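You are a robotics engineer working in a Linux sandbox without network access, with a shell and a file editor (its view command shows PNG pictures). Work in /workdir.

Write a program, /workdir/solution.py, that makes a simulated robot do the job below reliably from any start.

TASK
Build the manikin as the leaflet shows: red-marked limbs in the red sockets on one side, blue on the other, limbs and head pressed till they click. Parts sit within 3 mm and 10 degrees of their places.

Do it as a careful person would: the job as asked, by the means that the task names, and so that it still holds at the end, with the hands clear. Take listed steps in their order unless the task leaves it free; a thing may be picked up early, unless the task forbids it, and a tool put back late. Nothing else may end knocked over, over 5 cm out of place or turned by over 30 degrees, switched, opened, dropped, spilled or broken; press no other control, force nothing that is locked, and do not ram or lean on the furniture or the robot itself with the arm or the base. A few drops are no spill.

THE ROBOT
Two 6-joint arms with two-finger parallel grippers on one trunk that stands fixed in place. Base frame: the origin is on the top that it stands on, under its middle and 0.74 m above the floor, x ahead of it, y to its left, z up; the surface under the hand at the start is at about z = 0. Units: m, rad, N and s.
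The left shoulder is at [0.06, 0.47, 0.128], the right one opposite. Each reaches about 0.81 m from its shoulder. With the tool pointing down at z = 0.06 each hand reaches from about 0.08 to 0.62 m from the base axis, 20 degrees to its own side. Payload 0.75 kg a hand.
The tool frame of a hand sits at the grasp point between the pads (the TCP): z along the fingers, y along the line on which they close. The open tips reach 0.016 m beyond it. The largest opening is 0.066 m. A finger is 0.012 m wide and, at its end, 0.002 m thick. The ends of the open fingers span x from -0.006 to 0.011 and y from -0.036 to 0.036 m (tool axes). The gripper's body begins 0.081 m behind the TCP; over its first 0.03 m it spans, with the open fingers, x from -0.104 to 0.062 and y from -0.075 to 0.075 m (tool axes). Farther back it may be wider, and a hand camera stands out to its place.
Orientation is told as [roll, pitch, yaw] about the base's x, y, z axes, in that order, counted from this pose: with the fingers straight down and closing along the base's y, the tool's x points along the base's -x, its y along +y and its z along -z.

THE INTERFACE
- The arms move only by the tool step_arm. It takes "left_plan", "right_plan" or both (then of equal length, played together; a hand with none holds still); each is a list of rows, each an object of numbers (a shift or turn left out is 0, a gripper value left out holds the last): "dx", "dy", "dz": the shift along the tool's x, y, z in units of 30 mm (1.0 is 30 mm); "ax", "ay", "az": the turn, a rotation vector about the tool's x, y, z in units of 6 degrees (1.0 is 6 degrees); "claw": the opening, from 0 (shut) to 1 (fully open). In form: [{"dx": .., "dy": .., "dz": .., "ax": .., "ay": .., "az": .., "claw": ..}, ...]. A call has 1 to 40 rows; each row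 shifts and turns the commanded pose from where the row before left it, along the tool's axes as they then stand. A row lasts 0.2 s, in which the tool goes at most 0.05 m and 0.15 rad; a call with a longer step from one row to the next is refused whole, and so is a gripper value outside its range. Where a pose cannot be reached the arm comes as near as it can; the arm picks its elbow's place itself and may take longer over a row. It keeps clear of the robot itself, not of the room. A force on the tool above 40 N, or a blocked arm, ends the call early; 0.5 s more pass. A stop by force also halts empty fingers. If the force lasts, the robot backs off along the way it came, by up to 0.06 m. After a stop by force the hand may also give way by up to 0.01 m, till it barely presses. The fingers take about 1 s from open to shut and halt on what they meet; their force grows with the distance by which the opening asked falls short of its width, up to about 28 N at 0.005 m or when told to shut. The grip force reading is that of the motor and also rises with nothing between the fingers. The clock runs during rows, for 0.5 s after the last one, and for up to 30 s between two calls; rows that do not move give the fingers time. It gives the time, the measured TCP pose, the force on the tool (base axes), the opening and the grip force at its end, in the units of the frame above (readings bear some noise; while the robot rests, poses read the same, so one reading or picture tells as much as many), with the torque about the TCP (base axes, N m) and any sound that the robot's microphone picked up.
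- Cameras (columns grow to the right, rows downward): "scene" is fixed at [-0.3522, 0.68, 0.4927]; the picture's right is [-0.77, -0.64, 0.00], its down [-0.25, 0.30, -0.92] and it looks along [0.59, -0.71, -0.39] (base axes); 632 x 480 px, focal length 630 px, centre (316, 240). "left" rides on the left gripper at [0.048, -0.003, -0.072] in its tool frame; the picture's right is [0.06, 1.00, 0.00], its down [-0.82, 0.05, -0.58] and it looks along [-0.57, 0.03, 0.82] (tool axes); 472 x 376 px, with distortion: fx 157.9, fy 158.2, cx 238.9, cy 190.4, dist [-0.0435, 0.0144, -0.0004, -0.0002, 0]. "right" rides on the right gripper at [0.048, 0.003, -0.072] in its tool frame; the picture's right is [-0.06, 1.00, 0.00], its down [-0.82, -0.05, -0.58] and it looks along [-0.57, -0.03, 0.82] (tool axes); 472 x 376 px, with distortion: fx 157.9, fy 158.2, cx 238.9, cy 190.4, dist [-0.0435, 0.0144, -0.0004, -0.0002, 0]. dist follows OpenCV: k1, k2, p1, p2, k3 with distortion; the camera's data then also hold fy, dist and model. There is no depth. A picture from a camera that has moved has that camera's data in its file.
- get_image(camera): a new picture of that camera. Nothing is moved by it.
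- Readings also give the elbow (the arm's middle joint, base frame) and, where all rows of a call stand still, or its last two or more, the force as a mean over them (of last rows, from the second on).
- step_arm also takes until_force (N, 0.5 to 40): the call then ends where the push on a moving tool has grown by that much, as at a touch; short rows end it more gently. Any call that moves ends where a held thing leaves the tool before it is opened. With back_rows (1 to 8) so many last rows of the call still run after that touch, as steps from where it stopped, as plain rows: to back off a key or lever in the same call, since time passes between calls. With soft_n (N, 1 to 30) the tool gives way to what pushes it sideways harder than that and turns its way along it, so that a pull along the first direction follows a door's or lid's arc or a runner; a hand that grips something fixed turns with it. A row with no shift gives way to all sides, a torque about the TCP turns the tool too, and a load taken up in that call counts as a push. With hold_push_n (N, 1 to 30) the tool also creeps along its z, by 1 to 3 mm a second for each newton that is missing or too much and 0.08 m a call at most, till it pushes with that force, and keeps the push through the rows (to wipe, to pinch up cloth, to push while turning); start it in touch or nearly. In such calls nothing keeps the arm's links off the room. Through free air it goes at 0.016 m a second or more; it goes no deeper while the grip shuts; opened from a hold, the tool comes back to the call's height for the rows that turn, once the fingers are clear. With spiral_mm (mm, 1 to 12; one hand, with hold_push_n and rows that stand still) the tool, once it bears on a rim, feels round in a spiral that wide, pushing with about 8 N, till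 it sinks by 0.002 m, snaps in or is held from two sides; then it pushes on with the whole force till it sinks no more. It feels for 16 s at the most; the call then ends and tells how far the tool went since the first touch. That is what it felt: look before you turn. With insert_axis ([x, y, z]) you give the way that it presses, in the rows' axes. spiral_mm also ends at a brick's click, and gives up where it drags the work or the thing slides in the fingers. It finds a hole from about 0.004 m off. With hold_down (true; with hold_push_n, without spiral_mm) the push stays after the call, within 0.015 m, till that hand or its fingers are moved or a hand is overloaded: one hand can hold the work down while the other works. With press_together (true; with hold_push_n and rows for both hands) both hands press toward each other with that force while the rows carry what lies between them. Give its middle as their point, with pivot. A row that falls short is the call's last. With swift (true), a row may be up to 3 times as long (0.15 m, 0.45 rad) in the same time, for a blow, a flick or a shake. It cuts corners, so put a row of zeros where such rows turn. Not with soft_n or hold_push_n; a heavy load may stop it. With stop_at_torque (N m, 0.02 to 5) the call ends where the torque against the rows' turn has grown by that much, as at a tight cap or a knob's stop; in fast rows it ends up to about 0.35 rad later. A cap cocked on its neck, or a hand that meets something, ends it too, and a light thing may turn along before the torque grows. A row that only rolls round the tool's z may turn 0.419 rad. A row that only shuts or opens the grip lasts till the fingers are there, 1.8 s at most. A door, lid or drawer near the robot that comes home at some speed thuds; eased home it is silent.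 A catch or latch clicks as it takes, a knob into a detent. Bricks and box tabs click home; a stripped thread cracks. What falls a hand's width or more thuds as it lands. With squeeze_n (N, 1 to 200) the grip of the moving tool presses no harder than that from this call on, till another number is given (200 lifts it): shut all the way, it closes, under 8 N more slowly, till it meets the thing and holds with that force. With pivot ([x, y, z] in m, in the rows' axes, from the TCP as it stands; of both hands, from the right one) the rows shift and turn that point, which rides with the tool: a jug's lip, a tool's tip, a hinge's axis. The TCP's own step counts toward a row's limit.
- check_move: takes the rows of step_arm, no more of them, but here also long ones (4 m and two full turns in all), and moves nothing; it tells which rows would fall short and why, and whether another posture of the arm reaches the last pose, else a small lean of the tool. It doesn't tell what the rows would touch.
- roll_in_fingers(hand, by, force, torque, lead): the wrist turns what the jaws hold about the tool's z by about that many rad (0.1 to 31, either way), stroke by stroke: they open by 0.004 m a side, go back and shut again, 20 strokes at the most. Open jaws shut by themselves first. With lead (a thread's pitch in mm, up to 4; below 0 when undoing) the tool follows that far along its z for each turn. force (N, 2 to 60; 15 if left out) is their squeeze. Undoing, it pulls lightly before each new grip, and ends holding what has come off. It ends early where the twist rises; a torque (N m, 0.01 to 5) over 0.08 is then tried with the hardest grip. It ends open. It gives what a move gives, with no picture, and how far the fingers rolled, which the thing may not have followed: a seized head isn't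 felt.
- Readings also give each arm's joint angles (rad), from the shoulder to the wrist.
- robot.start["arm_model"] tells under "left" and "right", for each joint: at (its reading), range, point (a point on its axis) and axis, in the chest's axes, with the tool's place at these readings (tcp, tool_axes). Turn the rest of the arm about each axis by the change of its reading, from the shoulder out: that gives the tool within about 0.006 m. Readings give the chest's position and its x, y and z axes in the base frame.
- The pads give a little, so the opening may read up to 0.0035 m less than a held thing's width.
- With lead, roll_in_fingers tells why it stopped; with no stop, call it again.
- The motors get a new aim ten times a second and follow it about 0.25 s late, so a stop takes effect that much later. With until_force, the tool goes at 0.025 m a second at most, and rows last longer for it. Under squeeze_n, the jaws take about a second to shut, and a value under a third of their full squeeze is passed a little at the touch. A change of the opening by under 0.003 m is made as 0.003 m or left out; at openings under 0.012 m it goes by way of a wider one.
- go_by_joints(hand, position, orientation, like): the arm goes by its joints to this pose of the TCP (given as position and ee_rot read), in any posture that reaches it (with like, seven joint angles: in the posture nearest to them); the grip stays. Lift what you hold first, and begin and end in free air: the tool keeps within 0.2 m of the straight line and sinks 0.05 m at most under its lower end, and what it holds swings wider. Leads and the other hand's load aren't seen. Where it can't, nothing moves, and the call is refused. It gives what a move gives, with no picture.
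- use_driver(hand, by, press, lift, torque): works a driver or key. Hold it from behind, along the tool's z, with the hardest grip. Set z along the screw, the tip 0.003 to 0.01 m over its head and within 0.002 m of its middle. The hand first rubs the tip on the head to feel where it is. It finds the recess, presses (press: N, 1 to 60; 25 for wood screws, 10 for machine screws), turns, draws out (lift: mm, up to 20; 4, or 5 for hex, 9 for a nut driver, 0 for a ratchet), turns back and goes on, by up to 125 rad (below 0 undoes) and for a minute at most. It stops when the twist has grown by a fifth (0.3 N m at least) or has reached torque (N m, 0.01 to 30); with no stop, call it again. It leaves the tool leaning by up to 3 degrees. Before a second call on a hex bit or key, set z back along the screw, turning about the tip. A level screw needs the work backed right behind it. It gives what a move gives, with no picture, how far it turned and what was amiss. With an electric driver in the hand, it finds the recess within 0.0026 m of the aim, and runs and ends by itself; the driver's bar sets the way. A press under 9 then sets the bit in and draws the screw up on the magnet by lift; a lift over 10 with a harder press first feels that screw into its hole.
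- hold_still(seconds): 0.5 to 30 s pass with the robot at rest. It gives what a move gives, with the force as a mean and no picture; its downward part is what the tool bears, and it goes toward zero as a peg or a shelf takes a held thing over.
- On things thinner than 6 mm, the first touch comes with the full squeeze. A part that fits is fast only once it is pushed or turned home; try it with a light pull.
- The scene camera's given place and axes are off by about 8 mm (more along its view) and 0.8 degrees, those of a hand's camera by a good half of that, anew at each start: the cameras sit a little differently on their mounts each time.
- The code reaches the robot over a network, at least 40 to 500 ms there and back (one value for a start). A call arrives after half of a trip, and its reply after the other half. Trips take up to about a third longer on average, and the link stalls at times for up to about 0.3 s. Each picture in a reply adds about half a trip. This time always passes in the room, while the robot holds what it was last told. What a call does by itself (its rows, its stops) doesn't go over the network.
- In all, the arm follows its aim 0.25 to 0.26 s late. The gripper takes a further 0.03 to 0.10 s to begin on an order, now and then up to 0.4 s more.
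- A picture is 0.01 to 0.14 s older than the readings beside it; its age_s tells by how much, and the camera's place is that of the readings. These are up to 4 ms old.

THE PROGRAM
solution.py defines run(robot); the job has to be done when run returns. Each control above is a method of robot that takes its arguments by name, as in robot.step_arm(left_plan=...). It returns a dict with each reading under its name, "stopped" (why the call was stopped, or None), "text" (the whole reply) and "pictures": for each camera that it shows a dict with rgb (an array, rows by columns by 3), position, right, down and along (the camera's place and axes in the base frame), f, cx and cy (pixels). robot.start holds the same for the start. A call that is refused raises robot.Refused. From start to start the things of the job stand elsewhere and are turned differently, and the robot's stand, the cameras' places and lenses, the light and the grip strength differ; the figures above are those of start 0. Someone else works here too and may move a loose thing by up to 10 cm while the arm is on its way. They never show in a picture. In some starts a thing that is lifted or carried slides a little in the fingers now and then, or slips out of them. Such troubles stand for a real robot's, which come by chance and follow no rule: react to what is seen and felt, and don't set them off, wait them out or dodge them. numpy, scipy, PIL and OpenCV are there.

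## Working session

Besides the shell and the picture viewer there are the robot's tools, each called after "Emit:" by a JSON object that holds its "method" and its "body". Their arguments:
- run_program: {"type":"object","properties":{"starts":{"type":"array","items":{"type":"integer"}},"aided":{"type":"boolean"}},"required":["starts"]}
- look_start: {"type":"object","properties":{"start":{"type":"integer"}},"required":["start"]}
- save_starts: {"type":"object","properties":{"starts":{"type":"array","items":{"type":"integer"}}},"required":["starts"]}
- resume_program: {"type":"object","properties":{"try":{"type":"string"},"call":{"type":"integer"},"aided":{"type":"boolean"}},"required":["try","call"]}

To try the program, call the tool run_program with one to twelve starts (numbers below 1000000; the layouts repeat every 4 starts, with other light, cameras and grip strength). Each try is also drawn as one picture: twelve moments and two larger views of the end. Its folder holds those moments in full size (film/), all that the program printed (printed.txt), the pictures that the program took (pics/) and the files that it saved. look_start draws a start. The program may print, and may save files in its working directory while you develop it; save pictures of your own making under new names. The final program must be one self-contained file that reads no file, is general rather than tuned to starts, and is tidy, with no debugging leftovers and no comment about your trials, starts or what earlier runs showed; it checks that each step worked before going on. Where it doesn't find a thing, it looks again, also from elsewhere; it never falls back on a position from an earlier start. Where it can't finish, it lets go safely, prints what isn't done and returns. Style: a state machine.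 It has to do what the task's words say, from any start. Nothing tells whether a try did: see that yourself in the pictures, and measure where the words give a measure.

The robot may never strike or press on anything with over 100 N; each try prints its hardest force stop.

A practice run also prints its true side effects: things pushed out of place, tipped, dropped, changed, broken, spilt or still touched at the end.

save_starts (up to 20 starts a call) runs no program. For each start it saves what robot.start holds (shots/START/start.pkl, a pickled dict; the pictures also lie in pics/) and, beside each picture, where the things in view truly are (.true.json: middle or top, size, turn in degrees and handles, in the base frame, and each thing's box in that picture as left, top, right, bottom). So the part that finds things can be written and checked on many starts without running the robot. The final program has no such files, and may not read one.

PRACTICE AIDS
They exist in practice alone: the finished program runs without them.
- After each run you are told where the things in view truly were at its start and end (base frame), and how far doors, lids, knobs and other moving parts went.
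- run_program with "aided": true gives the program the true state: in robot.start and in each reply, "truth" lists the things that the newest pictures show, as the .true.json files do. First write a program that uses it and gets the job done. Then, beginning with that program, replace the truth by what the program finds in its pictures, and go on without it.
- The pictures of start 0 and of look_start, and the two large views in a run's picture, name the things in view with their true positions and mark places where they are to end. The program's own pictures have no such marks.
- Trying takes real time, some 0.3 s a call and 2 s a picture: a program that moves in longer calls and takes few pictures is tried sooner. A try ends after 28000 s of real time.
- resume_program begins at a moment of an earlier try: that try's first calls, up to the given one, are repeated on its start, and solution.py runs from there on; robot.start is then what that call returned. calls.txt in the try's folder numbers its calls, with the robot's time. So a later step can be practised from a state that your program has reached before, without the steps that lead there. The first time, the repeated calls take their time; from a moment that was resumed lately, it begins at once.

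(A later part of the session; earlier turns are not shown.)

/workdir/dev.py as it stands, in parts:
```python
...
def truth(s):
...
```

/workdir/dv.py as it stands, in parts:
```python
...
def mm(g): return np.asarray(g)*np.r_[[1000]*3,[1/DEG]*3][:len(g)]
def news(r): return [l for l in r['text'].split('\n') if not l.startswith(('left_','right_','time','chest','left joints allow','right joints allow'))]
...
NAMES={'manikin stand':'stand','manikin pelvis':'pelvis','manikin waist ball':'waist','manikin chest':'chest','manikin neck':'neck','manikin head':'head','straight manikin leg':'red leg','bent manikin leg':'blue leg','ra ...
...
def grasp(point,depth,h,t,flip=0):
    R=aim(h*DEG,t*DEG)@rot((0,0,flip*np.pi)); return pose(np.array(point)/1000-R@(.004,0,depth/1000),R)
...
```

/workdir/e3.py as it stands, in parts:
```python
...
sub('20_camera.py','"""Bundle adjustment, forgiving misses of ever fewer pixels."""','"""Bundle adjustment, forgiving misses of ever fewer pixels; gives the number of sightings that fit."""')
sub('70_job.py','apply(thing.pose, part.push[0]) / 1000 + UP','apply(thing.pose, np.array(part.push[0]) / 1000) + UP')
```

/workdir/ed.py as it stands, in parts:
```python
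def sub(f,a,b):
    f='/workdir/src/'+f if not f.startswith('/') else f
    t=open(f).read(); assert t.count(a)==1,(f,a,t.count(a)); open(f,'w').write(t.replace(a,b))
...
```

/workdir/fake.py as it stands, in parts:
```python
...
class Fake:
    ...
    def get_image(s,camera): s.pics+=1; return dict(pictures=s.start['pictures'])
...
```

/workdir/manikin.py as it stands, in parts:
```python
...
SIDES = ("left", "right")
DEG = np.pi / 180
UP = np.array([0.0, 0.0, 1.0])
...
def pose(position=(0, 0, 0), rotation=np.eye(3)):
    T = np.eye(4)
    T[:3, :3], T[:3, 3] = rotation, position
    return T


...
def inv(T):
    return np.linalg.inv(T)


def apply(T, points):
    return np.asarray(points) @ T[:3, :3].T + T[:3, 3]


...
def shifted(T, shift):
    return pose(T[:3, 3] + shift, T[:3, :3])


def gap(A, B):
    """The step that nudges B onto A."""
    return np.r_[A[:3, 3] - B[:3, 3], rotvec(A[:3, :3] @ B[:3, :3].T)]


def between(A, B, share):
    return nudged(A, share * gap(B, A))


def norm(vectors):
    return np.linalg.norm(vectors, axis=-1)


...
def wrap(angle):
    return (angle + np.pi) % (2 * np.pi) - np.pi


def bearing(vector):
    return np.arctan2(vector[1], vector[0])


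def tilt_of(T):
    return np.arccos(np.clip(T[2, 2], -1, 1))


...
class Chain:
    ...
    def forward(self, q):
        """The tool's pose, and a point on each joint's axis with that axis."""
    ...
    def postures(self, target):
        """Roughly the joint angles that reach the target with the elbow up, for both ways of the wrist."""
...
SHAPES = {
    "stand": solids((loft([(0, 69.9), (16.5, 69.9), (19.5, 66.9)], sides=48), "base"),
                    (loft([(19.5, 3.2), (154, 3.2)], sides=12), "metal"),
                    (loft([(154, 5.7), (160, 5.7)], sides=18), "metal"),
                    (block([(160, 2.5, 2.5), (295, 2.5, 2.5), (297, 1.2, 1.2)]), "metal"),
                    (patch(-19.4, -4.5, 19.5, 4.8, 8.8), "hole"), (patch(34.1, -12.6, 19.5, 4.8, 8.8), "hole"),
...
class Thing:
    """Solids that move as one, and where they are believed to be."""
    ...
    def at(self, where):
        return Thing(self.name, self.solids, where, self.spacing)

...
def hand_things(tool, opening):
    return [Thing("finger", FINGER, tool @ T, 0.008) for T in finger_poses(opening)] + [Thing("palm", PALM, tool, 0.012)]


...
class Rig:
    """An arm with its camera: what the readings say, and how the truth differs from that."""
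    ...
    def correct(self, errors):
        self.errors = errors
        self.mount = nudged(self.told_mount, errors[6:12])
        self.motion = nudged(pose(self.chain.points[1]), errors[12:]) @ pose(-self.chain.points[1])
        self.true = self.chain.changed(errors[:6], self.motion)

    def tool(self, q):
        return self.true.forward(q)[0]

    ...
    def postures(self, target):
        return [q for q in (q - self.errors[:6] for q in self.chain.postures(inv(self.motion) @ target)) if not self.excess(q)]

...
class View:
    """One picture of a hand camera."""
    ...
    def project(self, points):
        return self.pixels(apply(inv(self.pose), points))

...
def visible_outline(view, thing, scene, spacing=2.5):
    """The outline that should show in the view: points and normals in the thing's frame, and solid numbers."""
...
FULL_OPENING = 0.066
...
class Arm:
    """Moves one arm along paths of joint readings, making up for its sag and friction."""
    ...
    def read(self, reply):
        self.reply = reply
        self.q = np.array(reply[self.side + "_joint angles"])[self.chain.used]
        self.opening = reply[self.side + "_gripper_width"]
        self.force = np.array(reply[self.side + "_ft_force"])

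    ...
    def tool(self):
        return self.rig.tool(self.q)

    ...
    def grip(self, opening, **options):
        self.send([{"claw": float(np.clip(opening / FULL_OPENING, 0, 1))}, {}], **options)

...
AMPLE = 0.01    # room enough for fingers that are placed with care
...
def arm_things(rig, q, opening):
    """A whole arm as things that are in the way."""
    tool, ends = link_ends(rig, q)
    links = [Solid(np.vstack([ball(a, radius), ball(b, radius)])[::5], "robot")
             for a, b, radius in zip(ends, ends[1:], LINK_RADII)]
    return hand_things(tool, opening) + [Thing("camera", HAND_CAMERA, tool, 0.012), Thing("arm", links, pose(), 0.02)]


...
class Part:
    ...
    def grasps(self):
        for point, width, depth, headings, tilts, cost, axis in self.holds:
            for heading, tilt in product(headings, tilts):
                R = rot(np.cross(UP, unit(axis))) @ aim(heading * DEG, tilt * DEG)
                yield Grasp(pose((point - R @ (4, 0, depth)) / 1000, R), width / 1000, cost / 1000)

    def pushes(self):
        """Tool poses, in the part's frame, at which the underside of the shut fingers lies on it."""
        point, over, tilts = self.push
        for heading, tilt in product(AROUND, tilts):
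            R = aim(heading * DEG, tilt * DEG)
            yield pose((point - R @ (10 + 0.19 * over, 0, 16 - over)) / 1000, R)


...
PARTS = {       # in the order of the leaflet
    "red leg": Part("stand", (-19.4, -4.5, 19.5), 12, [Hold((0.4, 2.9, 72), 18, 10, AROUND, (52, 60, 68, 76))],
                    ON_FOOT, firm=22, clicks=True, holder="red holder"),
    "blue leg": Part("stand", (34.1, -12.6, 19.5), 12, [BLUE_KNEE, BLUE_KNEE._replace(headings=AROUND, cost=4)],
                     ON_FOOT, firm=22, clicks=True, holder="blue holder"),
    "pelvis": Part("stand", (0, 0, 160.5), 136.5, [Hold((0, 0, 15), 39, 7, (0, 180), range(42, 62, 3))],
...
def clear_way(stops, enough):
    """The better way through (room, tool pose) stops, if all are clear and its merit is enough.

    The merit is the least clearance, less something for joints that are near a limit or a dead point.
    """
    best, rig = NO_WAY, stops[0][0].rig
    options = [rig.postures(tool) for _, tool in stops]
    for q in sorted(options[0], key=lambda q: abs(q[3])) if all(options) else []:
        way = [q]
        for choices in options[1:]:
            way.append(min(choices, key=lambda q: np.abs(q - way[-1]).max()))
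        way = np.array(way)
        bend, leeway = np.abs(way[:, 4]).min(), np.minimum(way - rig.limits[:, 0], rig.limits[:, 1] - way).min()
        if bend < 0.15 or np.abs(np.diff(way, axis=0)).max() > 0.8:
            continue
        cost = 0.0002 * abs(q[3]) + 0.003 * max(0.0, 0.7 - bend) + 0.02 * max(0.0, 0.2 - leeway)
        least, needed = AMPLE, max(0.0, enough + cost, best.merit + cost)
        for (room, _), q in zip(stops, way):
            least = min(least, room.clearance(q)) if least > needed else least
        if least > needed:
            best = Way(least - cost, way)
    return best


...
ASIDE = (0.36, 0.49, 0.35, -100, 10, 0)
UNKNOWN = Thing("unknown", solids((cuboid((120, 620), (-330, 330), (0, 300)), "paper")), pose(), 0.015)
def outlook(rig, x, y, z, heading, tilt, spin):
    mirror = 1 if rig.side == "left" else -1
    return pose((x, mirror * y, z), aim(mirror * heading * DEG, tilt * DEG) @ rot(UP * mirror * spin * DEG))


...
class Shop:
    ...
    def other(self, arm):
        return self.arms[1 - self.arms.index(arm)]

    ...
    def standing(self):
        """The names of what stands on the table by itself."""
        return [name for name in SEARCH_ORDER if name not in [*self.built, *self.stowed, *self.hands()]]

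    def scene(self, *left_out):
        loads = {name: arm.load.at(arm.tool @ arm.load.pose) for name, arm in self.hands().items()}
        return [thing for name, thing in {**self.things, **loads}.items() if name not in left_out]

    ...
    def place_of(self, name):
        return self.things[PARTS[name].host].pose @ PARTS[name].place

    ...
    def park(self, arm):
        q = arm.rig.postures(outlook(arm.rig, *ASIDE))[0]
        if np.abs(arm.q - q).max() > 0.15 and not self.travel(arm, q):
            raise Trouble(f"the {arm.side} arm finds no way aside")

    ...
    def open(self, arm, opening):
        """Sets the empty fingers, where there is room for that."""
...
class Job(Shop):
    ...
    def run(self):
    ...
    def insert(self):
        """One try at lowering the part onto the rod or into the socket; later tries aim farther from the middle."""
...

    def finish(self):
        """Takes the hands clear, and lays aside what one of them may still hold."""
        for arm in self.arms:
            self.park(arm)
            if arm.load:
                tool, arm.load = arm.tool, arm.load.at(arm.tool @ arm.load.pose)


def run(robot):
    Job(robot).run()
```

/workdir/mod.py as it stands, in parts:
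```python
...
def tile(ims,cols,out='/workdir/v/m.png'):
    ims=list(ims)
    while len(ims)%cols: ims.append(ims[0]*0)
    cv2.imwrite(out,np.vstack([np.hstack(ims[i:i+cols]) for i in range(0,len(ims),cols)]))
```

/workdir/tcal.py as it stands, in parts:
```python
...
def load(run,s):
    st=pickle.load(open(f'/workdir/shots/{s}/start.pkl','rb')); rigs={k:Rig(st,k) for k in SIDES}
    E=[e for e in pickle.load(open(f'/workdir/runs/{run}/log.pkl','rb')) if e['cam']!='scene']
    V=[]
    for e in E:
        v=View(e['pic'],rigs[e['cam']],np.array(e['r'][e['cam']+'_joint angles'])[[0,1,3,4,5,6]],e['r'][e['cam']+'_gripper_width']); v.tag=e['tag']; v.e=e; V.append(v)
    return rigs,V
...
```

```bash
cd /workdir && cat src/20_camera.py; cat dv.py ck.py ed.py ins.py jz.py
```

```text
# ---------------------------------------------------------------- pictures and calibration

# How far a rig may be from what is told: each joint's zero, the camera on its mount, and the arm's foot on the table.
RIG_SPREAD = np.r_[[2 * DEG] * 6, [0.005] * 3, [0.6 * DEG] * 3, [0.002] * 3, [0.25 * DEG] * 3]


class Rig:
    """An arm with its camera: what the readings say, and how the truth differs from that."""

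    def __init__(self, start, side):
        self.side = side
        self.chain = Chain(start, side)
        self.told_mount = inv(self.chain.tool) @ told_pose(start["pictures"][side])
        self.limits = self.chain.limits + (0.06, -0.06)
        self.limits[2, 0] = 0.45        # the elbow stays bent
        self.cast = np.zeros(2)         # the tint of the light and the camera
        self.correct(np.zeros_like(RIG_SPREAD))

    def correct(self, errors):
        self.errors = errors
        self.mount = nudged(self.told_mount, errors[6:12])
        self.motion = nudged(pose(self.chain.points[1]), errors[12:]) @ pose(-self.chain.points[1])
        self.true = self.chain.changed(errors[:6], self.motion)

    def tool(self, q):
        return self.true.forward(q)[0]

    def solve(self, target, near):
        """The joint readings at which the tool truly is at the target, or None; no joint goes farther past a limit."""
        q = self.true.solve(target, near)
        return q if q is not None and self.excess(q) <= self.excess(near) else None

    def excess(self, q):
        return np.abs(q - np.clip(q, *self.limits.T)).max()

    def postures(self, target):
        return [q for q in (q - self.errors[:6] for q in self.chain.postures(inv(self.motion) @ target)) if not self.excess(q)]

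    def camera_jacobian(self, q):
        """How the camera's pose changes with the errors."""
        T, points, axes = self.true.forward(q)
        eye, R = (T @ self.mount)[:3, 3], T[:3, :3]
        J = np.zeros((6, len(self.errors)))
        J[:3, :6], J[3:, :6] = np.cross(axes, eye - points).T, axes.T
        J[:3, 6:9], J[3:, 9:12] = R, R
        J[:, 12:], J[:3, 15:] = np.eye(6), np.cross(np.eye(3), eye - self.chain.points[1]).T
        return J


def told_pose(picture):
    return pose(picture["position"], axes_matrix([picture[k] for k in ("right", "down", "along")]))


class View:
    """One picture of a hand camera."""

    def __init__(self, picture, rig, q, opening):
        self.rig, self.opening = rig, opening
        self.rgb = np.asarray(picture["rgb"], np.uint8)
        self.size = np.array(self.rgb.shape[1::-1])
        self.focal = np.array([picture["f"], picture.get("fy", picture["f"])])
        self.centre = np.array([picture["cx"], picture["cy"]]) - 0.5
        self.dist = np.array(picture.get("dist", np.zeros(5)), float)
        exact = rig.chain.solve(told_pose(picture) @ inv(rig.told_mount), q)
        self.q = q if exact is None else exact
        red, green, blue = np.moveaxis(self.rgb.astype(np.float32), -1, 0)
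        self.colour = np.dstack([(red + green + blue) / 3, 1.5 * (red - green), green - blue])
        self.maps, self.other_arm = {}, []
        self.place()

    def place(self):
        self.tool = self.rig.tool(self.q)
        self.pose = self.tool @ self.rig.mount
        self.fingers = hand_things(self.tool, self.opening)[:2]

    def pixels(self, points):
        """Pixel places of points given in the camera's frame."""
        depth = np.maximum(points[..., 2], 0.2 * norm(points[..., :2]) + 1e-6)
        x, y = points[..., 0] / depth, points[..., 1] / depth
        k1, k2, p1, p2, k3 = self.dist
        r = x * x + y * y
        s = np.minimum(r, 4.0)
        radial = 1 + s * (k1 + s * (k2 + s * k3))
        return np.stack([x * radial + 2 * p1 * x * y + p2 * (r + 2 * x * x),
                         y * radial + 2 * p2 * x * y + p1 * (r + 2 * y * y)], -1) * self.focal + self.centre

    def project(self, points):
        return self.pixels(apply(inv(self.pose), points))

    def contains(self, points, margin=5):
        local = apply(inv(self.pose), points)
        pixels = self.pixels(local)
        return (local[..., 2] > 0.01) & (pixels > margin).all(-1) & (pixels < self.size - 1 - margin).all(-1)

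    def rays(self, pixels):
        """Directions of pixels in the camera's frame."""
        flat = ((np.asarray(pixels, float) - self.centre) / self.focal).reshape(-1, 1, 2)
        flat = cv2.undistortPoints(flat, np.eye(3), self.dist)[:, 0]
        return unit(np.c_[flat, np.ones(len(flat))])


def finger_outlines(view):
    """The outlines of the hand's own fingers in its picture."""
    to_camera = inv(view.rig.mount)
    return [cv2.convexHull(view.pixels(apply(to_camera @ T, solid.surface(0.008))).astype(np.float32))[:, 0]
            for T in finger_poses(view.opening) for solid in FINGER]


def find_features(view):
    mask = np.full(view.rgb.shape[:2], 255, np.uint8)
    for corners in finger_outlines(view):
        cv2.fillConvexPoly(mask, np.round(corners).astype(np.int32), 0)
    mask = cv2.erode(mask, np.ones((17, 17), np.uint8))
    sift = cv2.SIFT_create(1200, contrastThreshold=0.012, enable_precise_upscale=True)
    points, looks = sift.detectAndCompute(cv2.cvtColor(view.rgb, cv2.COLOR_RGB2GRAY), mask)
    if len(points) < 10:
        return None
    pixels = np.array([point.pt for point in points])
    return pixels, view.rays(pixels), np.sqrt(looks / looks.sum(1, keepdims=True))


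def match_features(first, second, baseline, slack):
    """Index pairs of features that look alike and whose rays, given in the base frame, miss each other by less than an angle."""
    (rays, looks), (other_rays, other_looks) = first, second
    planes = unit(np.cross(baseline, rays))
    meeting = (np.abs(planes @ other_rays.T) < slack) & (other_rays @ baseline < (rays @ baseline)[:, None] + slack)
    likeness = np.where(meeting, looks @ other_looks.T, 0.7)
    best = likeness.argmax(1)
    top = -np.partition(-likeness, 1, axis=1)[:, :2]
    mutual = likeness.argmax(0)[best] == np.arange(len(best))
    i = np.flatnonzero(mutual & (1 - top[:, 0] < 0.5 * (1 - top[:, 1])))
    return zip(i, best[i])


def feature_tracks(views, features, slack):
    """Sightings of points that show in several views: view index, point index, pixel, ray."""
    parent = {}

    def root(key):
        while parent.setdefault(key, key) != key:
            key = parent[key]
        return key

    turned = [(rays @ view.pose[:3, :3].T, looks) for view, (_, rays, looks) in zip(views, features)]
    for i, view in enumerate(views):
        for j, other in enumerate(views[:i]):
            if view.pose[:3, 2] @ other.pose[:3, 2] > 0.2:
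                for a, b in match_features(turned[i], turned[j], unit((other.pose - view.pose)[:3, 3]), slack):
                    parent[root((i, a))] = root((j, b))
    groups = {}
    for key in list(parent):
        groups.setdefault(root(key), []).append(key)
    tracks = [g for g in groups.values() if 3 <= len(g) == len({i for i, _ in g})]
    return [np.array(column) for column in zip(*[
        (i, n, features[i][0][k], features[i][1][k]) for n, track in enumerate(tracks) for i, k in track])]


def calibrate(views, rigs):
    """Finds the rigs' errors from features that show in several views; tells whether enough of them agree."""
    found = [(view, features) for view, features in zip(views, map(find_features, views)) if features]
    views, features, count = [view for view, _ in found], [features for _, features in found], 0
    for slack, scales in ((0.2, (16, 8, 4, 2, 1, 0.5)), (0.015, (1, 0.5, 0.4))):
        sightings = feature_tracks(views, features, slack)
        count = adjust(views, rigs, sightings, scales) if sightings else 0
    for rig in rigs:
        if count > 400:
            rig.cast = measure_cast([view for view in views if view.rig is rig])
        else:
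            rig.correct(np.zeros_like(RIG_SPREAD))
    return count > 400


def adjust(views, rigs, sightings, scales):
    """Bundle adjustment, forgiving misses of ever fewer pixels; gives the number of sightings that fit."""
    seen_by, point, pixels, rays = sightings
    cameras = np.array([view.pose for view in views])
    n_views, n_points, n_seen = len(views), point.max() + 1, len(point)
    first = np.unique(point, return_index=True)[1]
    anchors = cameras[seen_by[first], :3, 3]
    directions = np.einsum("nij,nj->ni", cameras[seen_by[first], :3, :3], rays[first])
    groups = [np.flatnonzero(seen_by == i) for i in range(n_views)]

    def misses(offsets):
        local = np.einsum("nji,nj->ni", cameras[seen_by, :3, :3], offsets)
        out = np.empty((n_seen, 2))
        for view, group in zip(views, groups):
            out[group] = view.pixels(local[group]) - pixels[group]
        return out

    def offsets_at(nearness):
        return directions[point] + nearness[point, None] * (anchors[point] - cameras[seen_by, :3, 3])

    trials = np.array([0.1, 0.3, 0.6, 1, 1.5, 2, 3, 4, 6, 8])
    costs = [np.bincount(point, np.minimum(norm(misses(offsets_at(np.full(n_points, t)))), 40)) for t in trials]
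    nearness = trials[np.argmin(costs, 0)]

    size = len(RIG_SPREAD)
    n_free = 6 * n_views + size * len(rigs)
    wobble = np.r_[[0.0003] * 3, [0.06 * DEG] * 3]
    spread = np.tile(RIG_SPREAD, len(rigs))
    lines = np.arange(2 * n_seen).reshape(-1, 2, 1)

    def blocks(values, index, width):
        places = index[:, None, None] * values.shape[2] + np.arange(values.shape[2])
        line, place = np.broadcast_arrays(lines, places)
        return sparse.csr_matrix((values.ravel(), (line.ravel(), place.ravel())), (2 * n_seen, width))

    for scale in np.repeat(scales, 4):
        offsets = offsets_at(nearness)
        miss = misses(offsets)
        weight = (norm(miss) < 5 * scale) / np.sqrt(1 + (norm(miss) / scale) ** 2) / 0.4
        slope = np.stack([misses(offsets + 1e-6 * e) - miss for e in np.eye(3)], -1) * 1e6 * weight[:, None, None]
        across = unit(np.cross(directions, [0.3, 0.2, 1.0]))
        across = np.stack([across, np.cross(directions, across)], -1)
        baseline = anchors[point] - cameras[seen_by, :3, 3]
        A = blocks(np.concatenate([-slope * nearness[point, None, None], np.cross(slope, offsets[:, None])], -1),
                   seen_by, n_free)
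        B = blocks(slope @ np.concatenate([across[point], baseline[..., None]], -1), point, 3 * n_points)
        residual = (miss * weight[:, None]).ravel()
        D = (B.T @ B + sparse.diags(np.tile([9, 9, 0.25], n_points))).tobsr((3, 3))
        D.data = np.linalg.inv(D.data)
        AB = A.T @ B
        H = (A.T @ A - AB @ D @ AB.T).toarray()
        g = A.T @ residual - AB @ (D @ (B.T @ residual))

        ties, slack = np.zeros((6 * n_views, n_free)), np.zeros(6 * n_views)
        for i, view in enumerate(views):
            rows, at = slice(6 * i, 6 * i + 6), 6 * n_views + size * rigs.index(view.rig)
            ties[rows, rows] = np.diag(1 / wobble)
            ties[rows, at:at + size] = -view.rig.camera_jacobian(view.q) / wobble[:, None]
            slack[rows] = gap(cameras[i], view.pose) / wobble
        H += ties.T @ ties + np.diag(np.r_[np.zeros(6 * n_views), spread ** -2])
        g += ties.T @ slack + np.r_[np.zeros(6 * n_views), np.concatenate([r.errors for r in rigs]) / spread ** 2]

        step = -np.linalg.solve(H, g)
        moves = -(D @ (B.T @ residual + AB.T @ step)).reshape(-1, 3)
        directions = directions + np.einsum("nij,nj->ni", across, moves[:, :2])
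        nearness = np.clip(nearness + moves[:, 2], -0.1, 15)
        for rig, change in zip(rigs, step[6 * n_views:].reshape(-1, size)):
            rig.correct(rig.errors + change)
        for i, view in enumerate(views):
            cameras[i] = nudged(cameras[i], step[6 * i:6 * i + 6])
            view.place()
    return int((norm(misses(offsets_at(nearness))) < 1).sum())
# dev helpers on top of manikin.py
from manikin import *
import pickle,sys,time,json,os
np.set_printoptions(precision=2,suppress=True,linewidth=200)
def P(x,y,z,head=0,tilt=0,roll=0): return pose([x,y,z],aim(head*DEG,tilt*DEG,roll*DEG))
def mm(g): return np.asarray(g)*np.r_[[1000]*3,[1/DEG]*3][:len(g)]
def news(r): return [l for l in r['text'].split('\n') if not l.startswith(('left_','right_','time','chest','left joints allow','right joints allow'))]
class Dev:
    def __init__(s,robot,start):
        sys.stdout=open('out.txt','w',buffering=1)
        st=pickle.load(open(f'/workdir/shots/{start}/start.pkl','rb')); now=robot.start
        class R:
            def __getattr__(_,k): return st if k=='start' else getattr(robot,k)
        s.robot=robot; s.arms={k:Arm(R(),k) for k in SIDES}; s.log=[]
        cal=pickle.load(open(f'/workdir/cal{start}.pkl','rb'))
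        for k,a in s.arms.items():
            a.rig.errors=cal[k][0]
            if k+'_joint angles' in now: a.read(now)
        s.l,s.r=s.arms['left'],s.arms['right']
    def say(s,a,tag,T=None):
        print(tag,a.side[0],'t',a.reply['time'],'at',a.tool[:3,3]*1000,'' if T is None else mm(gap(a.tool,T)),'F',a.force,'w',a.opening,a.reply[a.side+'_grasp_force'],a.reply['stopped'] or '',*news(a.reply))
    def go(s,a,*Ts,step=.03,tag='go',**kw):
        for T in Ts:
            p=a.line(T,step=step)
            if p is None: print('NO IK',T[:3,3]); return False
            ok=a.follow(p,**kw)
            if not ok: break
        s.say(a,tag,T); return ok
    def snap(s,a,tag):
        g=s.robot.get_image(camera=a.side); o=[b for b in s.arms.values() if b is not a][0]
        s.log.append(dict(cam=a.side,tag=tag,pic=g['pictures'][a.side],r={k:v for k,v in a.reply.items() if k not in('pictures','arm_model')},truth=g.get('truth'),other=(o.q,o.opening)))
        pickle.dump(s.log,open('log.pkl','wb')); return g
def sim(start,side,Ts):
    import dev
    st=pickle.load(open(f'/workdir/shots/{start}/start.pkl','rb'))
    class R: start=st
    a=Arm(R,side); ch=dev.Chain(st,side); tr=dev.truth(start)
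    for i,T in enumerate(Ts):
        p=a.line(T)
        if p is None: print(i,'NO IK'); continue
        a.q=p[-1]; print(i,T[:3,3],'%.3f %s'%min(dev.clearance(dev.spheres(ch,q),tr) for q in p),a.q,'minq5 %.2f'%min(abs(q[4]) for q in p))
def eye_at(eye,target,roll=0,down=15):
    """tool pose whose camera is at eye, target 'down' degrees off the tool z towards the camera axis"""
    d=np.array(target,float)-eye; R=aim(bearing(d),np.arctan2(norm(d[:2]),-d[2])-down*DEG,roll*DEG)
    return pose(np.array(eye)-R@[0.048,0,-0.072],R)
NAMES={'manikin stand':'stand','manikin pelvis':'pelvis','manikin waist ball':'waist','manikin chest':'chest','manikin neck':'neck','manikin head':'head','straight manikin leg':'red leg','bent manikin leg':'blue leg','raised manikin arm':'red arm','hanging manikin arm':'blue arm'}
def leaflet(c,yaw): return Thing('leaflet',solids((cuboid((-210,210),(-97,97),[0])+cuboid((-210,210),(50,60),[265]),'paper')),flat_pose(c[0],c[1],0,yaw),0.012)
def world(s):
    import dev
    tr=dev.truth(s); fp=lambda n:flat_pose(*tr[n]['centre'][:2],0,tr[n]['yaw']*DEG)
    W={a:fp(b) for a,b in(('stand','stand'),('pelvis','pelvis'),('waist','waist ball'),('neck','neck'),('head','head'),('chest','chest'),('red holder','limb holderL'),('blue holder','limb holderR'))}
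    F=pickle.load(open('/workdir/shape2.pkl','rb'))[1]
    for a,b,h,hh in(('red leg','straight leg','red holder','limb holderL'),('red arm','raised arm','red holder','limb holderL'),('blue leg','bent leg','blue holder','limb holderR'),('blue arm','hanging arm','blue holder','limb holderR')): W[a]=shifted(W[h]@inv(F[h])@F[a],UP*F[h][2,3])
    W={n:Thing(n,SHAPES[n],T) for n,T in W.items()}
    W['leaflet']=leaflet(tr['leaflet']['centre'],tr['leaflet']['yaw']*DEG); W['trunk']=Thing('trunk',TRUNK,pose(),.012)
    return W
class Exp(Dev):
    """experiments with the true world"""
    def __init__(s,robot,start):
        super().__init__(robot,start); s.W=world(start); s.held={}
        F=pickle.load(open('/workdir/shape2.pkl','rb'))[1]
        if start==2: s.W['stand'].pose=flat_pose(*F['stand'][:2,3],0,-96.5*DEG)
    def other(s,a): return s.r if a is s.l else s.l
    def obstacles(s,a,skip=()):
        o=s.other(a); L=[t for n,t in s.W.items() if n not in skip and n not in [h.name for h in s.held.values()]]+arm_things(o.rig,o.q,o.opening)
        if o.side in s.held: L.append(s.held[o.side].at(o.tool@s.held[o.side].pose))
        return L
    def room(s,a): return Room(a.rig,s.obstacles(a)).having(a.opening,s.held.get(a.side))
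    def travel(s,a,q,tag='travel'):
        c=s.room(a).route(a.q,q)
        if c is None: print('NO ROUTE'); raise SystemExit
        ok=a.follow(a.legs(c)); s.say(a,tag+str(len(c)),a.rig.tool(q))
        if not ok or np.abs(a.q-q).max()>.1: print('OFF',a.q,q)
        return ok
    def spy(s,a,c,tag,dist=(.1,.13,.17),el=(5,20,35),eyes=(),r=.004,skip=()):
        pts=c+r*np.vstack([np.eye(3),-np.eye(3)])
        for q in viewpoints(a,s.room(a),pts,[t for t in s.obstacles(a) if t.name not in skip],dist,el,eyes):
            if s.room(a).route(a.q,q): s.travel(a,q,'spy'); a.send([{}]); s.snap(a,tag); return (a.tool@a.rig.mount)[:3,3]
        print('NO VIEW')
    def park(s,a):
        y=1 if a is s.l else -1
        s.travel(a,min(a.rig.postures(P(.3,.4*y,.34,-20*y,30)),key=lambda q:abs(q[3])),'park')
    def tell(s,g,*names):
        for t in g.get('truth') or []:
            if NAMES.get(t['name']) in names: print('   T',{k:v for k,v in t.items() if k not in('box','size','handles')})
    def fine(s,a,T,n=3):
        for i in range(n):
            a.follow(a.line(T,step=.01)); e=mm(gap(a.tool,T)); print('    fine',e)
            if norm(e[:3])<.6: break
def grasp(point,depth,h,t,flip=0):
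    R=aim(h*DEG,t*DEG)@rot((0,0,flip*np.pi)); return pose(np.array(point)/1000-R@(.004,0,depth/1000),R)
def bestpick(d,a,n,cands,w):
    others=d.obstacles(a,[n]); rooms=(Room(a.rig,others+[d.W[n]]),Room(a.rig,others))
    r=[(clear_way(picking(rooms,d.W[n],G,w)),G) for G in cands]
    (c,way),G=max(r,key=lambda x:round(x[0][0],3)); print('pick',n,c,[round(x[0][0]*1000) for x in r]); return G,way
def take(d,a,n,G,way,w):
    d.w=w; a.grip(w+PLAY); d.travel(a,way[0]); T=d.W[n].pose@G
    d.go(a,T,step=.012); d.fine(a,T,2); a.grip(0); d.say(a,'shut',T); T=a.tool
    d.held[a.side]=d.W[n].at(inv(T)@d.W[n].pose); d.go(a,shifted(T,UP*.04),step=.006); return T
def portrait(d,a,n,count,dist,seed=0):
    b=d.other(a); H=d.held[a.side]; rng=np.random.default_rng(seed); sy=1 if a is d.l else -1; got=[]
    sk=H.skin(); mid=(sk.min(0)+sk.max(0))/2; k=0
    for trial in range(200):
        if len(got)>=count: break
        T=P(rng.uniform(.17,.27),sy*rng.uniform(.06,.14),rng.uniform(.25,.36),-sy*rng.uniform(20,110),rng.uniform(40,90))@pose(rotation=rot((0,0,rng.uniform(-2.5,2.5)*(trial>0))))
        qs=[q for q in a.rig.postures(T) if q[4]>.4 and abs(q[3])<1.7 and d.room(a).clearance(q)>.02]
        if not qs: continue
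        keep=a.q; a.q=qs[0]; Tp=T@H.pose; c=apply(Tp,mid); room=d.room(b); found=[]
        for j in range(300):
            u=unit(rng.normal(size=3)); e=c+u*dist; ul=u@Tp[:3,:3]
            if any(ul@g>.85 for g in got+[f[1] for f in found]): continue
            for q in b.rig.postures(looking(b.rig,e,c)):
                if q[4]>.3 and abs(q[3])<1.7 and room.clearance(q)>.013 and unhidden(e,apply(Tp,sk[::40]),arm_things(a.rig,a.q,max(a.opening,d.w))).mean()>.6: found.append((q,ul)); break
            if len(found)==3: break
        a.q=keep
        if len(found)<(3 if trial<15 else 2 if trial<50 else 1) or not d.room(a).route(a.q,qs[0]): continue
        d.travel(a,qs[0])
        for q,ul in found:
            if d.room(b).route(b.q,q): d.travel(b,q); b.send([{}]); d.snap(b,f'{n}{len(got)}'); d.log[-1]['H']=H.pose; got.append(ul); print('view',ul)
        d.park(b)
    d.snap(a,f'{n}own'); d.log[-1]['H']=H.pose
def putback(d,a,n,T,w):
    up=shifted(T,UP*.04); d.travel(a,min(a.rig.postures(up),key=lambda q:np.abs(q-d.pickq).max())); d.go(a,shifted(T,UP*.02),step=.008); d.go(a,shifted(T,UP*.002),step=.004,until_force=15); a.grip(w+PLAY); del d.held[a.side]; d.go(a,T@BACK,step=.012)
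from dj import *
def job(run,call):
    ck=pickle.load(open(f'/workdir/runs/{run}/ck/{call}.pkl','rb'))
    class R: start=ck['start']; Refused=Exception
    o=sys.stdout; cwd=os.getcwd(); os.chdir('/tmp'); j=DJob(R,None,(run,call)); os.chdir(cwd); sys.stdout=o; return j
def sub(f,a,b):
    f='/workdir/src/'+f if not f.startswith('/') else f
    t=open(f).read(); assert t.count(a)==1,(f,a,t.count(a)); open(f,'w').write(t.replace(a,b))
def between(f,a,b,new):
    """replace from marker a up to (not including) marker b"""
    f='/workdir/src/'+f if not f.startswith('/') else f
    t=open(f).read(); i=t.index(a); j=t.index(b,i+1) if b else len(t); open(f,'w').write(t[:i]+new+t[j:])
import re,sys,glob
for f in sorted(glob.glob(f'runs/{sys.argv[1]}_start*/out.txt')):
    cur=None; out=[]
    for l in open(f):
        m=re.match(r'#(\d+) (\w+) ([a-z ]*) t\d',l)
        if m:
            if cur: out.append(cur+' -> '+m[2])
            cur='%s #%s %s:'%(f.split('/')[1][9:],m[1],m[3]) if m[2]=='insert' else None
        elif cur and l.startswith('    move'):
            v=re.findall(r'\[([^\]]*)\]',l); e=v[0].split(); F=v[1].split()
            cur+=' %s/%.0f'%(e[2],float(F[2]))
    print('\n'.join(out))
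# zoom on joints after a focused fit
from dj import *
from mod import tile
def crop(v,c,things,half=28,k=7,scene=None):
    p=v.project(c); x0,y0=np.round(p-half).astype(int); M=np.float32([[k,0,-k*x0+(k-1)/2],[0,k,-k*y0+(k-1)/2]])
    im=cv2.warpAffine(v.rgb[...,::-1].copy(),M,(2*half*k,2*half*k),flags=cv2.INTER_CUBIC)
    for x,col in zip(things,[(255,0,255),(0,255,0),(255,255,0)]*3):
        P_,_,_=visible_outline(v,x,(scene or [])+things,1.2)
        for a in v.project(apply(x.pose,P_)): cv2.circle(im,tuple(int(round(b)) for b in M@np.r_[a,1]),1,col,-1)
    im=np.ascontiguousarray(im[::-1,::-1]); cv2.putText(im,v.tag+v.e['side'][0],(2,14),0,.5,(0,255,255),1); return im
if __name__=='__main__':
    ims=[]
    for run,name,sets in (('020_start3','red arm',[(621,624,628),(631,632)]),('020_start12','blue arm',[(7865,7868,7872),(7878,7879)])):
        V=load(run)
        for tags in sets:
            vs=[V[t] for t in tags]; th=vs[-1].things; A,C=th[name],th['chest']; sc=[x for n,x in th.items() if n not in(name,'chest')]
            J=apply(C.pose,PARTS[name].place[:3,3]); o=[]
            for focus in (None,J+UP*.008):
                a,c=fit([(A,spread_of(2,2,3,3),np.array([0,0,.01])),(C,spread_of(1.5,1,1,3),np.zeros(3))],vs,sc,focus=focus)
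                tip=apply(inv(c.pose@PARTS[name].place)@a.pose,(0,0,-.0145)); t=vs[-1].e['truth']
                o.append('tip %s %.2f %.2f chest yaw %.1f arm yaw %.1f'%(f1(tip*1e3),a.score,c.score,wrap(bearing(c.pose[:3,0])-t['chest']['yaw']*DEG)/DEG,wrap(bearing(a.pose[:3,0])-t[name]['yaw']*DEG)/DEG))
            print(tags,'was',f1(1e3*apply(inv(C.pose@PARTS[name].place)@A.pose,(0,0,-.0145))),*o,sep=' | ')
            ims+=[crop(v,J+UP*.01,[A.at(a.pose),C.at(c.pose)],scene=sc,half=22) for v in vs]
    tile(ims,5)
```

```bash
cd /workdir && cat > /tmp/e.py <<'EOF'
from ed import *
between('70_job.py','    def finish(self):','\n\ndef run(robot)','''    def finish(self):
        """Takes the hands clear, and lays aside what one of them may still hold."""
        for arm in self.arms:
            self.park(arm)
            if arm.load:
                above = arm.tool
                things = [arm.load.at(above @ arm.load.pose), *hand_things(above, arm.opening)]
                arm.move(shifted(above, -UP * (min(apply(thing.pose, thing.corners)[:, 2].min() for thing in things) - 0.002)), 0.02)
                arm.load = None
                arm.grip(FULL_OPENING)
                arm.move(above, 0.02)
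''')
sub('40_grasp.py','least, needed = AMPLE, max(0.0, enough + cost, best.merit + cost)','least, needed = AMPLE, max(-0.003, enough + cost, best.merit + cost)')
EOF
python /tmp/e.py && cat > dj.py <<'EOF'
# dev wrapper round Job: logs, truth, checkpoints
from dv import *
import manikin as M, traceback
class Log:
    """robot proxy that counts calls and logs"""
    def __init__(s,robot,start=None,n=0):
        s._r=robot; s.start=start or robot.start; s.n=n; s.Refused=robot.Refused; s.truth={}; s.limit=n+2500
    def __getattr__(s,k):
        f=getattr(s._r,k)
        def g(**kw):
            s.n+=1
            if s.n>s.limit: raise RuntimeError('call limit')
            r=f(**kw)
            for t in r.get('truth') or []:
                n=NAMES.get(t['name'],t['name'])
                if n=='limb holder': n='red holder' if t['centre'][1]>.03 else 'blue holder'
                o=s.truth.get(n); s.truth[n]=t
                if o and n!=getattr(s,'busy',None) and (norm(np.subtract(o['centre'],t['centre']))>.004 or abs(o['tilt']-t['tilt'])>6): print('!!MOVED #%d'%s.n,n,o['centre'],o['yaw'],o['tilt'],'->',t['centre'],t['yaw'],t['tilt'])
            if k!='get_image':
                x=news(r); o={a:b for a,b in kw.items() if not a.endswith('_plan') and a!='insert_axis'}
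                sd='left' if 'left_plan' in kw else 'right'
                if x or o: print('      #%d t%.0f'%(s.n,r['time']),sd[0],o or '','F',r[sd+'_ft_force'],'w',r[sd+'_gripper_width'],*[y.replace('; the commanded pose is now the measured one','*') for y in x])
            return r
        return g
def f1(x): return np.array2string(np.asarray(x),precision=1,suppress_small=True,separator=' ').replace('  ',' ').replace('[ ','[')
SKIP=('arms','things','arm','R','first','state','log','sounds','t0')
FITS_=[None]
_fit=M.fit
def fit_(*a,**k):
    FITS_[0]=_fit(*a,**k); return FITS_[0]
M.fit=fit_
class DJob(Job):
    def __init__(s,robot,resume=None):
        sys.stdout=open('out.txt','w',buffering=1); s.state=''; s.first='begin'; s.log=open('log.pkl','wb')
        if resume:
            ck=pickle.load(open(f'/workdir/runs/{resume[0]}/ck/{resume[1]}.pkl','rb')); s.R=Log(robot,ck['start'],ck['n'])
        else: s.R=Log(robot)
        super().__init__(s.R)
        if resume:
            for a,d in zip(s.arms,ck['arms']): a.rig.correct(d['errors']); a.rig.cast=d['cast']; a.read(d['reply']); a.lag=d['lag']; a.goal=d['goal']; a.load=d['load'] and s.things[d['load'][0]].at(d['load'][1])
            s.things={n:(s.things.get(n) or UNKNOWN).at(T) for n,T in ck['things'].items()}; s.__dict__.update(ck['misc']); s.sounds+=ck['sounds']; s.R.truth=ck['truth']
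            if ck['arm'] is not None: s.arm=s.arms[ck['arm']]
            s.first=ck['state']
        pickle.dump(s.R.start,s.log)
    def save(s,state):
        os.makedirs('ck',exist_ok=True); st=dict(s.R.start); st['pictures']={k:{a:b for a,b in v.items() if a!='rgb'} for k,v in st['pictures'].items()}
        pickle.dump(dict(start=st,n=s.R.n,state=state,arm=s.arms.index(s.arm) if s.arm else None,sounds=s.sounds,truth=s.R.truth,
          arms=[dict(errors=a.rig.errors,cast=a.rig.cast,reply={k:v for k,v in a.reply.items() if k not in('pictures','arm_model')},lag=a.lag,goal=a.goal,load=a.load and (a.load.name,a.load.pose)) for a in s.arms],
          things={n:t.pose for n,t in s.things.items()},misc={k:v for k,v in s.__dict__.items() if k not in SKIP}),open(f'ck/{s.R.n}.pkl','wb'))
    def look(s,arm):
        v=super().look(arm); o=s.other(arm); v.tag='%d'%s.R.n
        pickle.dump(dict(tag=v.tag,state=s.state,name=s.name or '',side=arm.side,rgb=v.rgb,q=v.q,opening=v.opening,focal=v.focal,centre=v.centre,dist=v.dist,other=(o.q,o.opening),truth=dict(s.R.truth),scene={t.name:t.pose for t in s.scene()}),s.log); s.log.flush()
        return v
    def noted(s,views):
        pickle.dump(dict(tags=[v.tag for v in views],scene={t.name:t.pose for t in s.scene()},errors=[a.rig.errors for a in s.arms],casts=[a.rig.cast for a in s.arms]),s.log); s.log.flush()
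    def tru(s,name,T):
        t=s.R.truth.get(name)
        if not t or name not in SHAPES: return ''
        P=np.vstack([x.vertices for x in SHAPES[name]]); c=apply(T,(P.min(0)+P.max(0))/2)
        return 'vs truth %s yaw %.0f tilt %.1f/%d'%(f1(1000*(c-t['centre'])),wrap(bearing(T[:3,0])-t['yaw']*DEG)/DEG,tilt_of(T)/DEG,t['tilt'])
    def refit(s,views,spreads,*a,**k):
        T={t.name:t.pose for t in s.scene()}; r=super().refit(views,spreads,*a,**k); s.noted(views)
        for n,f in zip(spreads,FITS_[0]): print('   fit',n,','.join(v.tag for v in views),'%.2f/%d'%f[1:],f1(mm(gap(f.pose,T[n]))),s.tru(n,f.pose))
        return r
    def locate(s,views):
        r=super().locate(views); s.noted(views)
        for n in s.standing(): print('   found',n,s.tru(n,s.things[n].pose))
        return r
    def rising(s,*a):
        r=super().rising(*a); print('   rising',a[0].name,'%.2f'%r); return r
    def recover(s,e):
        print('TROUBLE #%d'%s.R.n,s.state,s.name,e)
        for a in s.arms: s.look(a)
        s.R.get_image(camera='scene'); print('  truth',s.R.truth.get(s.name))
        return super().recover(e) if s.setbacks<s.patience else None
    def play(s,state=None,until=None,patience=0):
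        state=getattr(s,state or s.first); t0=time.time(); s.patience=patience; SKIP_=SKIP
        while state:
            s.R.busy=next((x.load.name for x in s.arms if x.load),None) or (s.name if state.__name__ in('take','check','push') else None)
            s.state=state.__name__; s.save(s.state); a=s.arm; x=''
            if a and a.load and s.state in('insert','press','release'): x='off '+f1(mm(gap(inv(s.place_of(s.name)@s.turn)@a.tool@a.load.pose,pose())))
            if s.state=='reach': G=s.grasp.tool; x='%s h%.0f t%.0f m%.1f q%s'%(a.side,bearing(-G[:3,0]+G[:3,2])/DEG,np.arccos(min(1,-G[2,2]))/DEG,s.way.merit*1e3,f1(s.way.postures[0]))
            print('#%d'%s.R.n,s.state,s.name or '','t%.0f real%.0f'%(max(a.reply['time'] for a in s.arms),time.time()-t0),'w%.1f'%(a.opening*1e3) if a else '',x)
            if until and until(s): break
            try: state=state()
            except Trouble as e: state=s.recover(e)
            except Exception: print('CRASH',traceback.format_exc()); break
        print('END',s.built,s.faults)
_settle=Arm.settle
def settle(a,T,*x,**k):
    n=a.robot.n; r=_settle(a,T,*x,**k); print('    settle',a.robot.n-n,f1(mm(gap(a.tool,T)))); return r
Arm.settle=settle
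_move=dj_move=Arm.move
def move(a,T,*x,**k):
    r=_move(a,T,*x,**k); e=mm(gap(a.tool,T))
    if sys._getframe(1).f_code.co_name!='settle': print('    move #%d'%a.robot.n,a.side[0],f1(e),'F',f1(a.force),'w%.1f'%(a.opening*1e3),'' if r else 'FAILED')
    return r
Arm.move=move
_lean=dj_lean=Arm.lean
def lean(a,q,p,f):
    r=_lean(a,q,p,f); print('    lean #%d'%a.robot.n,f,f1(mm(gap(a.tool,a.rig.tool(q)))),'F',f1(a.force),'M',a.reply[a.side+'_moment'],'w%.1f'%(a.opening*1e3)); return r
Arm.lean=lean
def load(run,tags=None):
    """views of a run, with .things"""
    f=open(f'/workdir/runs/{run}/log.pkl','rb'); start=pickle.load(f); L={}; rigs={k:Rig(start,k) for k in SIDES}
    while True:
        try: e=pickle.load(f)
        except Exception: break
        if 'tag' in e:
            if tags is None or int(e['tag']) in tags: L[e['tag']]=e
        else:
            for t in e['tags']:
                if t in L: L[t]['scene']=e['scene']
            for k,er,c in zip(SIDES,e['errors'],e['casts']): rigs[k].correct(er); rigs[k].cast=c
    V={}
    for e in L.values():
        rig=rigs[e['side']]; T=rig.chain.forward(e['q'])[0]@rig.told_mount
        v=View(dict(rgb=e['rgb'],f=e['focal'][0],fy=e['focal'][1],cx=e['centre'][0]+.5,cy=e['centre'][1]+.5,dist=e['dist'],position=T[:3,3],right=T[:3,0],down=T[:3,1],along=T[:3,2]),rig,e['q'],e['opening'])
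        v.tag=e['tag']; v.e=e; v.other_arm=arm_things(rigs['left' if e['side']=='right' else 'right'],*e['other'])
        v.things={n:Thing(n,SHAPES[n],T) for n,T in e['scene'].items() if n in SHAPES}; V[int(v.tag)]=v
    return V
def show(run,tags=None,cols=4,k=1,lines=True,pick=None):
    from mod import tile
    V=load(run,tags); ims=[]
    for t,v in V.items():
        if (pick and not pick(v.e)): continue
        im=cv2.resize(v.rgb[...,::-1],None,fx=k,fy=k,interpolation=cv2.INTER_CUBIC); th=list(v.things.values())
        for x in th if lines else []:
            p,_,_=visible_outline(v,x,th,4/k)
            for a in v.project(apply(x.pose,p)): cv2.circle(im,tuple(int(round(b)) for b in (a+.5)*k-.5),0 if k<2 else 1,(255,0,255),-1)
        im=np.ascontiguousarray(im[::-1,::-1]); cv2.putText(im,'%d %s %s %s'%(t,v.e['side'][0],v.e['state'],v.e['name']),(2,14),0,.5,(0,255,255),1); ims.append(im)
    tile(ims,cols)
EOF
cat > ck.py <<'EOF'
from dj import *
def job(run,call):
    ck=pickle.load(open(f'/workdir/runs/{run}/ck/{call}.pkl','rb'))
    class R: start=ck['start']; Refused=Exception
    o=sys.stdout; cwd=os.getcwd(); os.chdir('/tmp'); j=DJob(R,(run,call)); os.chdir(cwd); sys.stdout=o; return j
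EOF
cat > stub.py <<'EOF'
import sys
a=sys.argv[1] if len(sys.argv)>1 else "DJob(robot).play(patience=2)"
open('/workdir/solution.py','w').write("import sys; sys.path.insert(0,'/workdir')\nfrom dj import *\ndef run(robot): "+a+"\n")
EOF
python build.py && python stub.py && export OMP_NUM_THREADS=1 && python - <<'EOF'
from dj import *
st=pickle.load(open('/workdir/shots/0/start.pkl','rb'))
for side in SIDES:
    r=Rig(st,side); print(r.postures(outlook(r,*ASIDE)), r.limits.T)
for n,p in PARTS.items(): print(n,len(list(p.grasps())),len(list(p.pushes())))
EOF
python -m pyflakes manikin.py 2>/dev/null | head
```

```text
[array([-0.18, -0.09,  1.26,  0.18,  2.02, -1.85])] [[-2.99 -1.76  0.45 -2.99 -1.77 -2.99]
 [ 2.99  1.16  3.05  2.99  2.14  2.99]]
[array([-0.18, -0.09,  1.26,  0.18,  2.02, -1.85])] [[-2.99 -1.76  0.45 -2.99 -1.77 -2.99]
 [ 2.99  1.16  3.05  2.99  2.14  2.99]]
red leg 144 144
blue leg 200 144
pelvis 14 72
waist 3 72
chest 50 72
neck 3 72
head 4 36
blue arm 54 36
red arm 63 36
```

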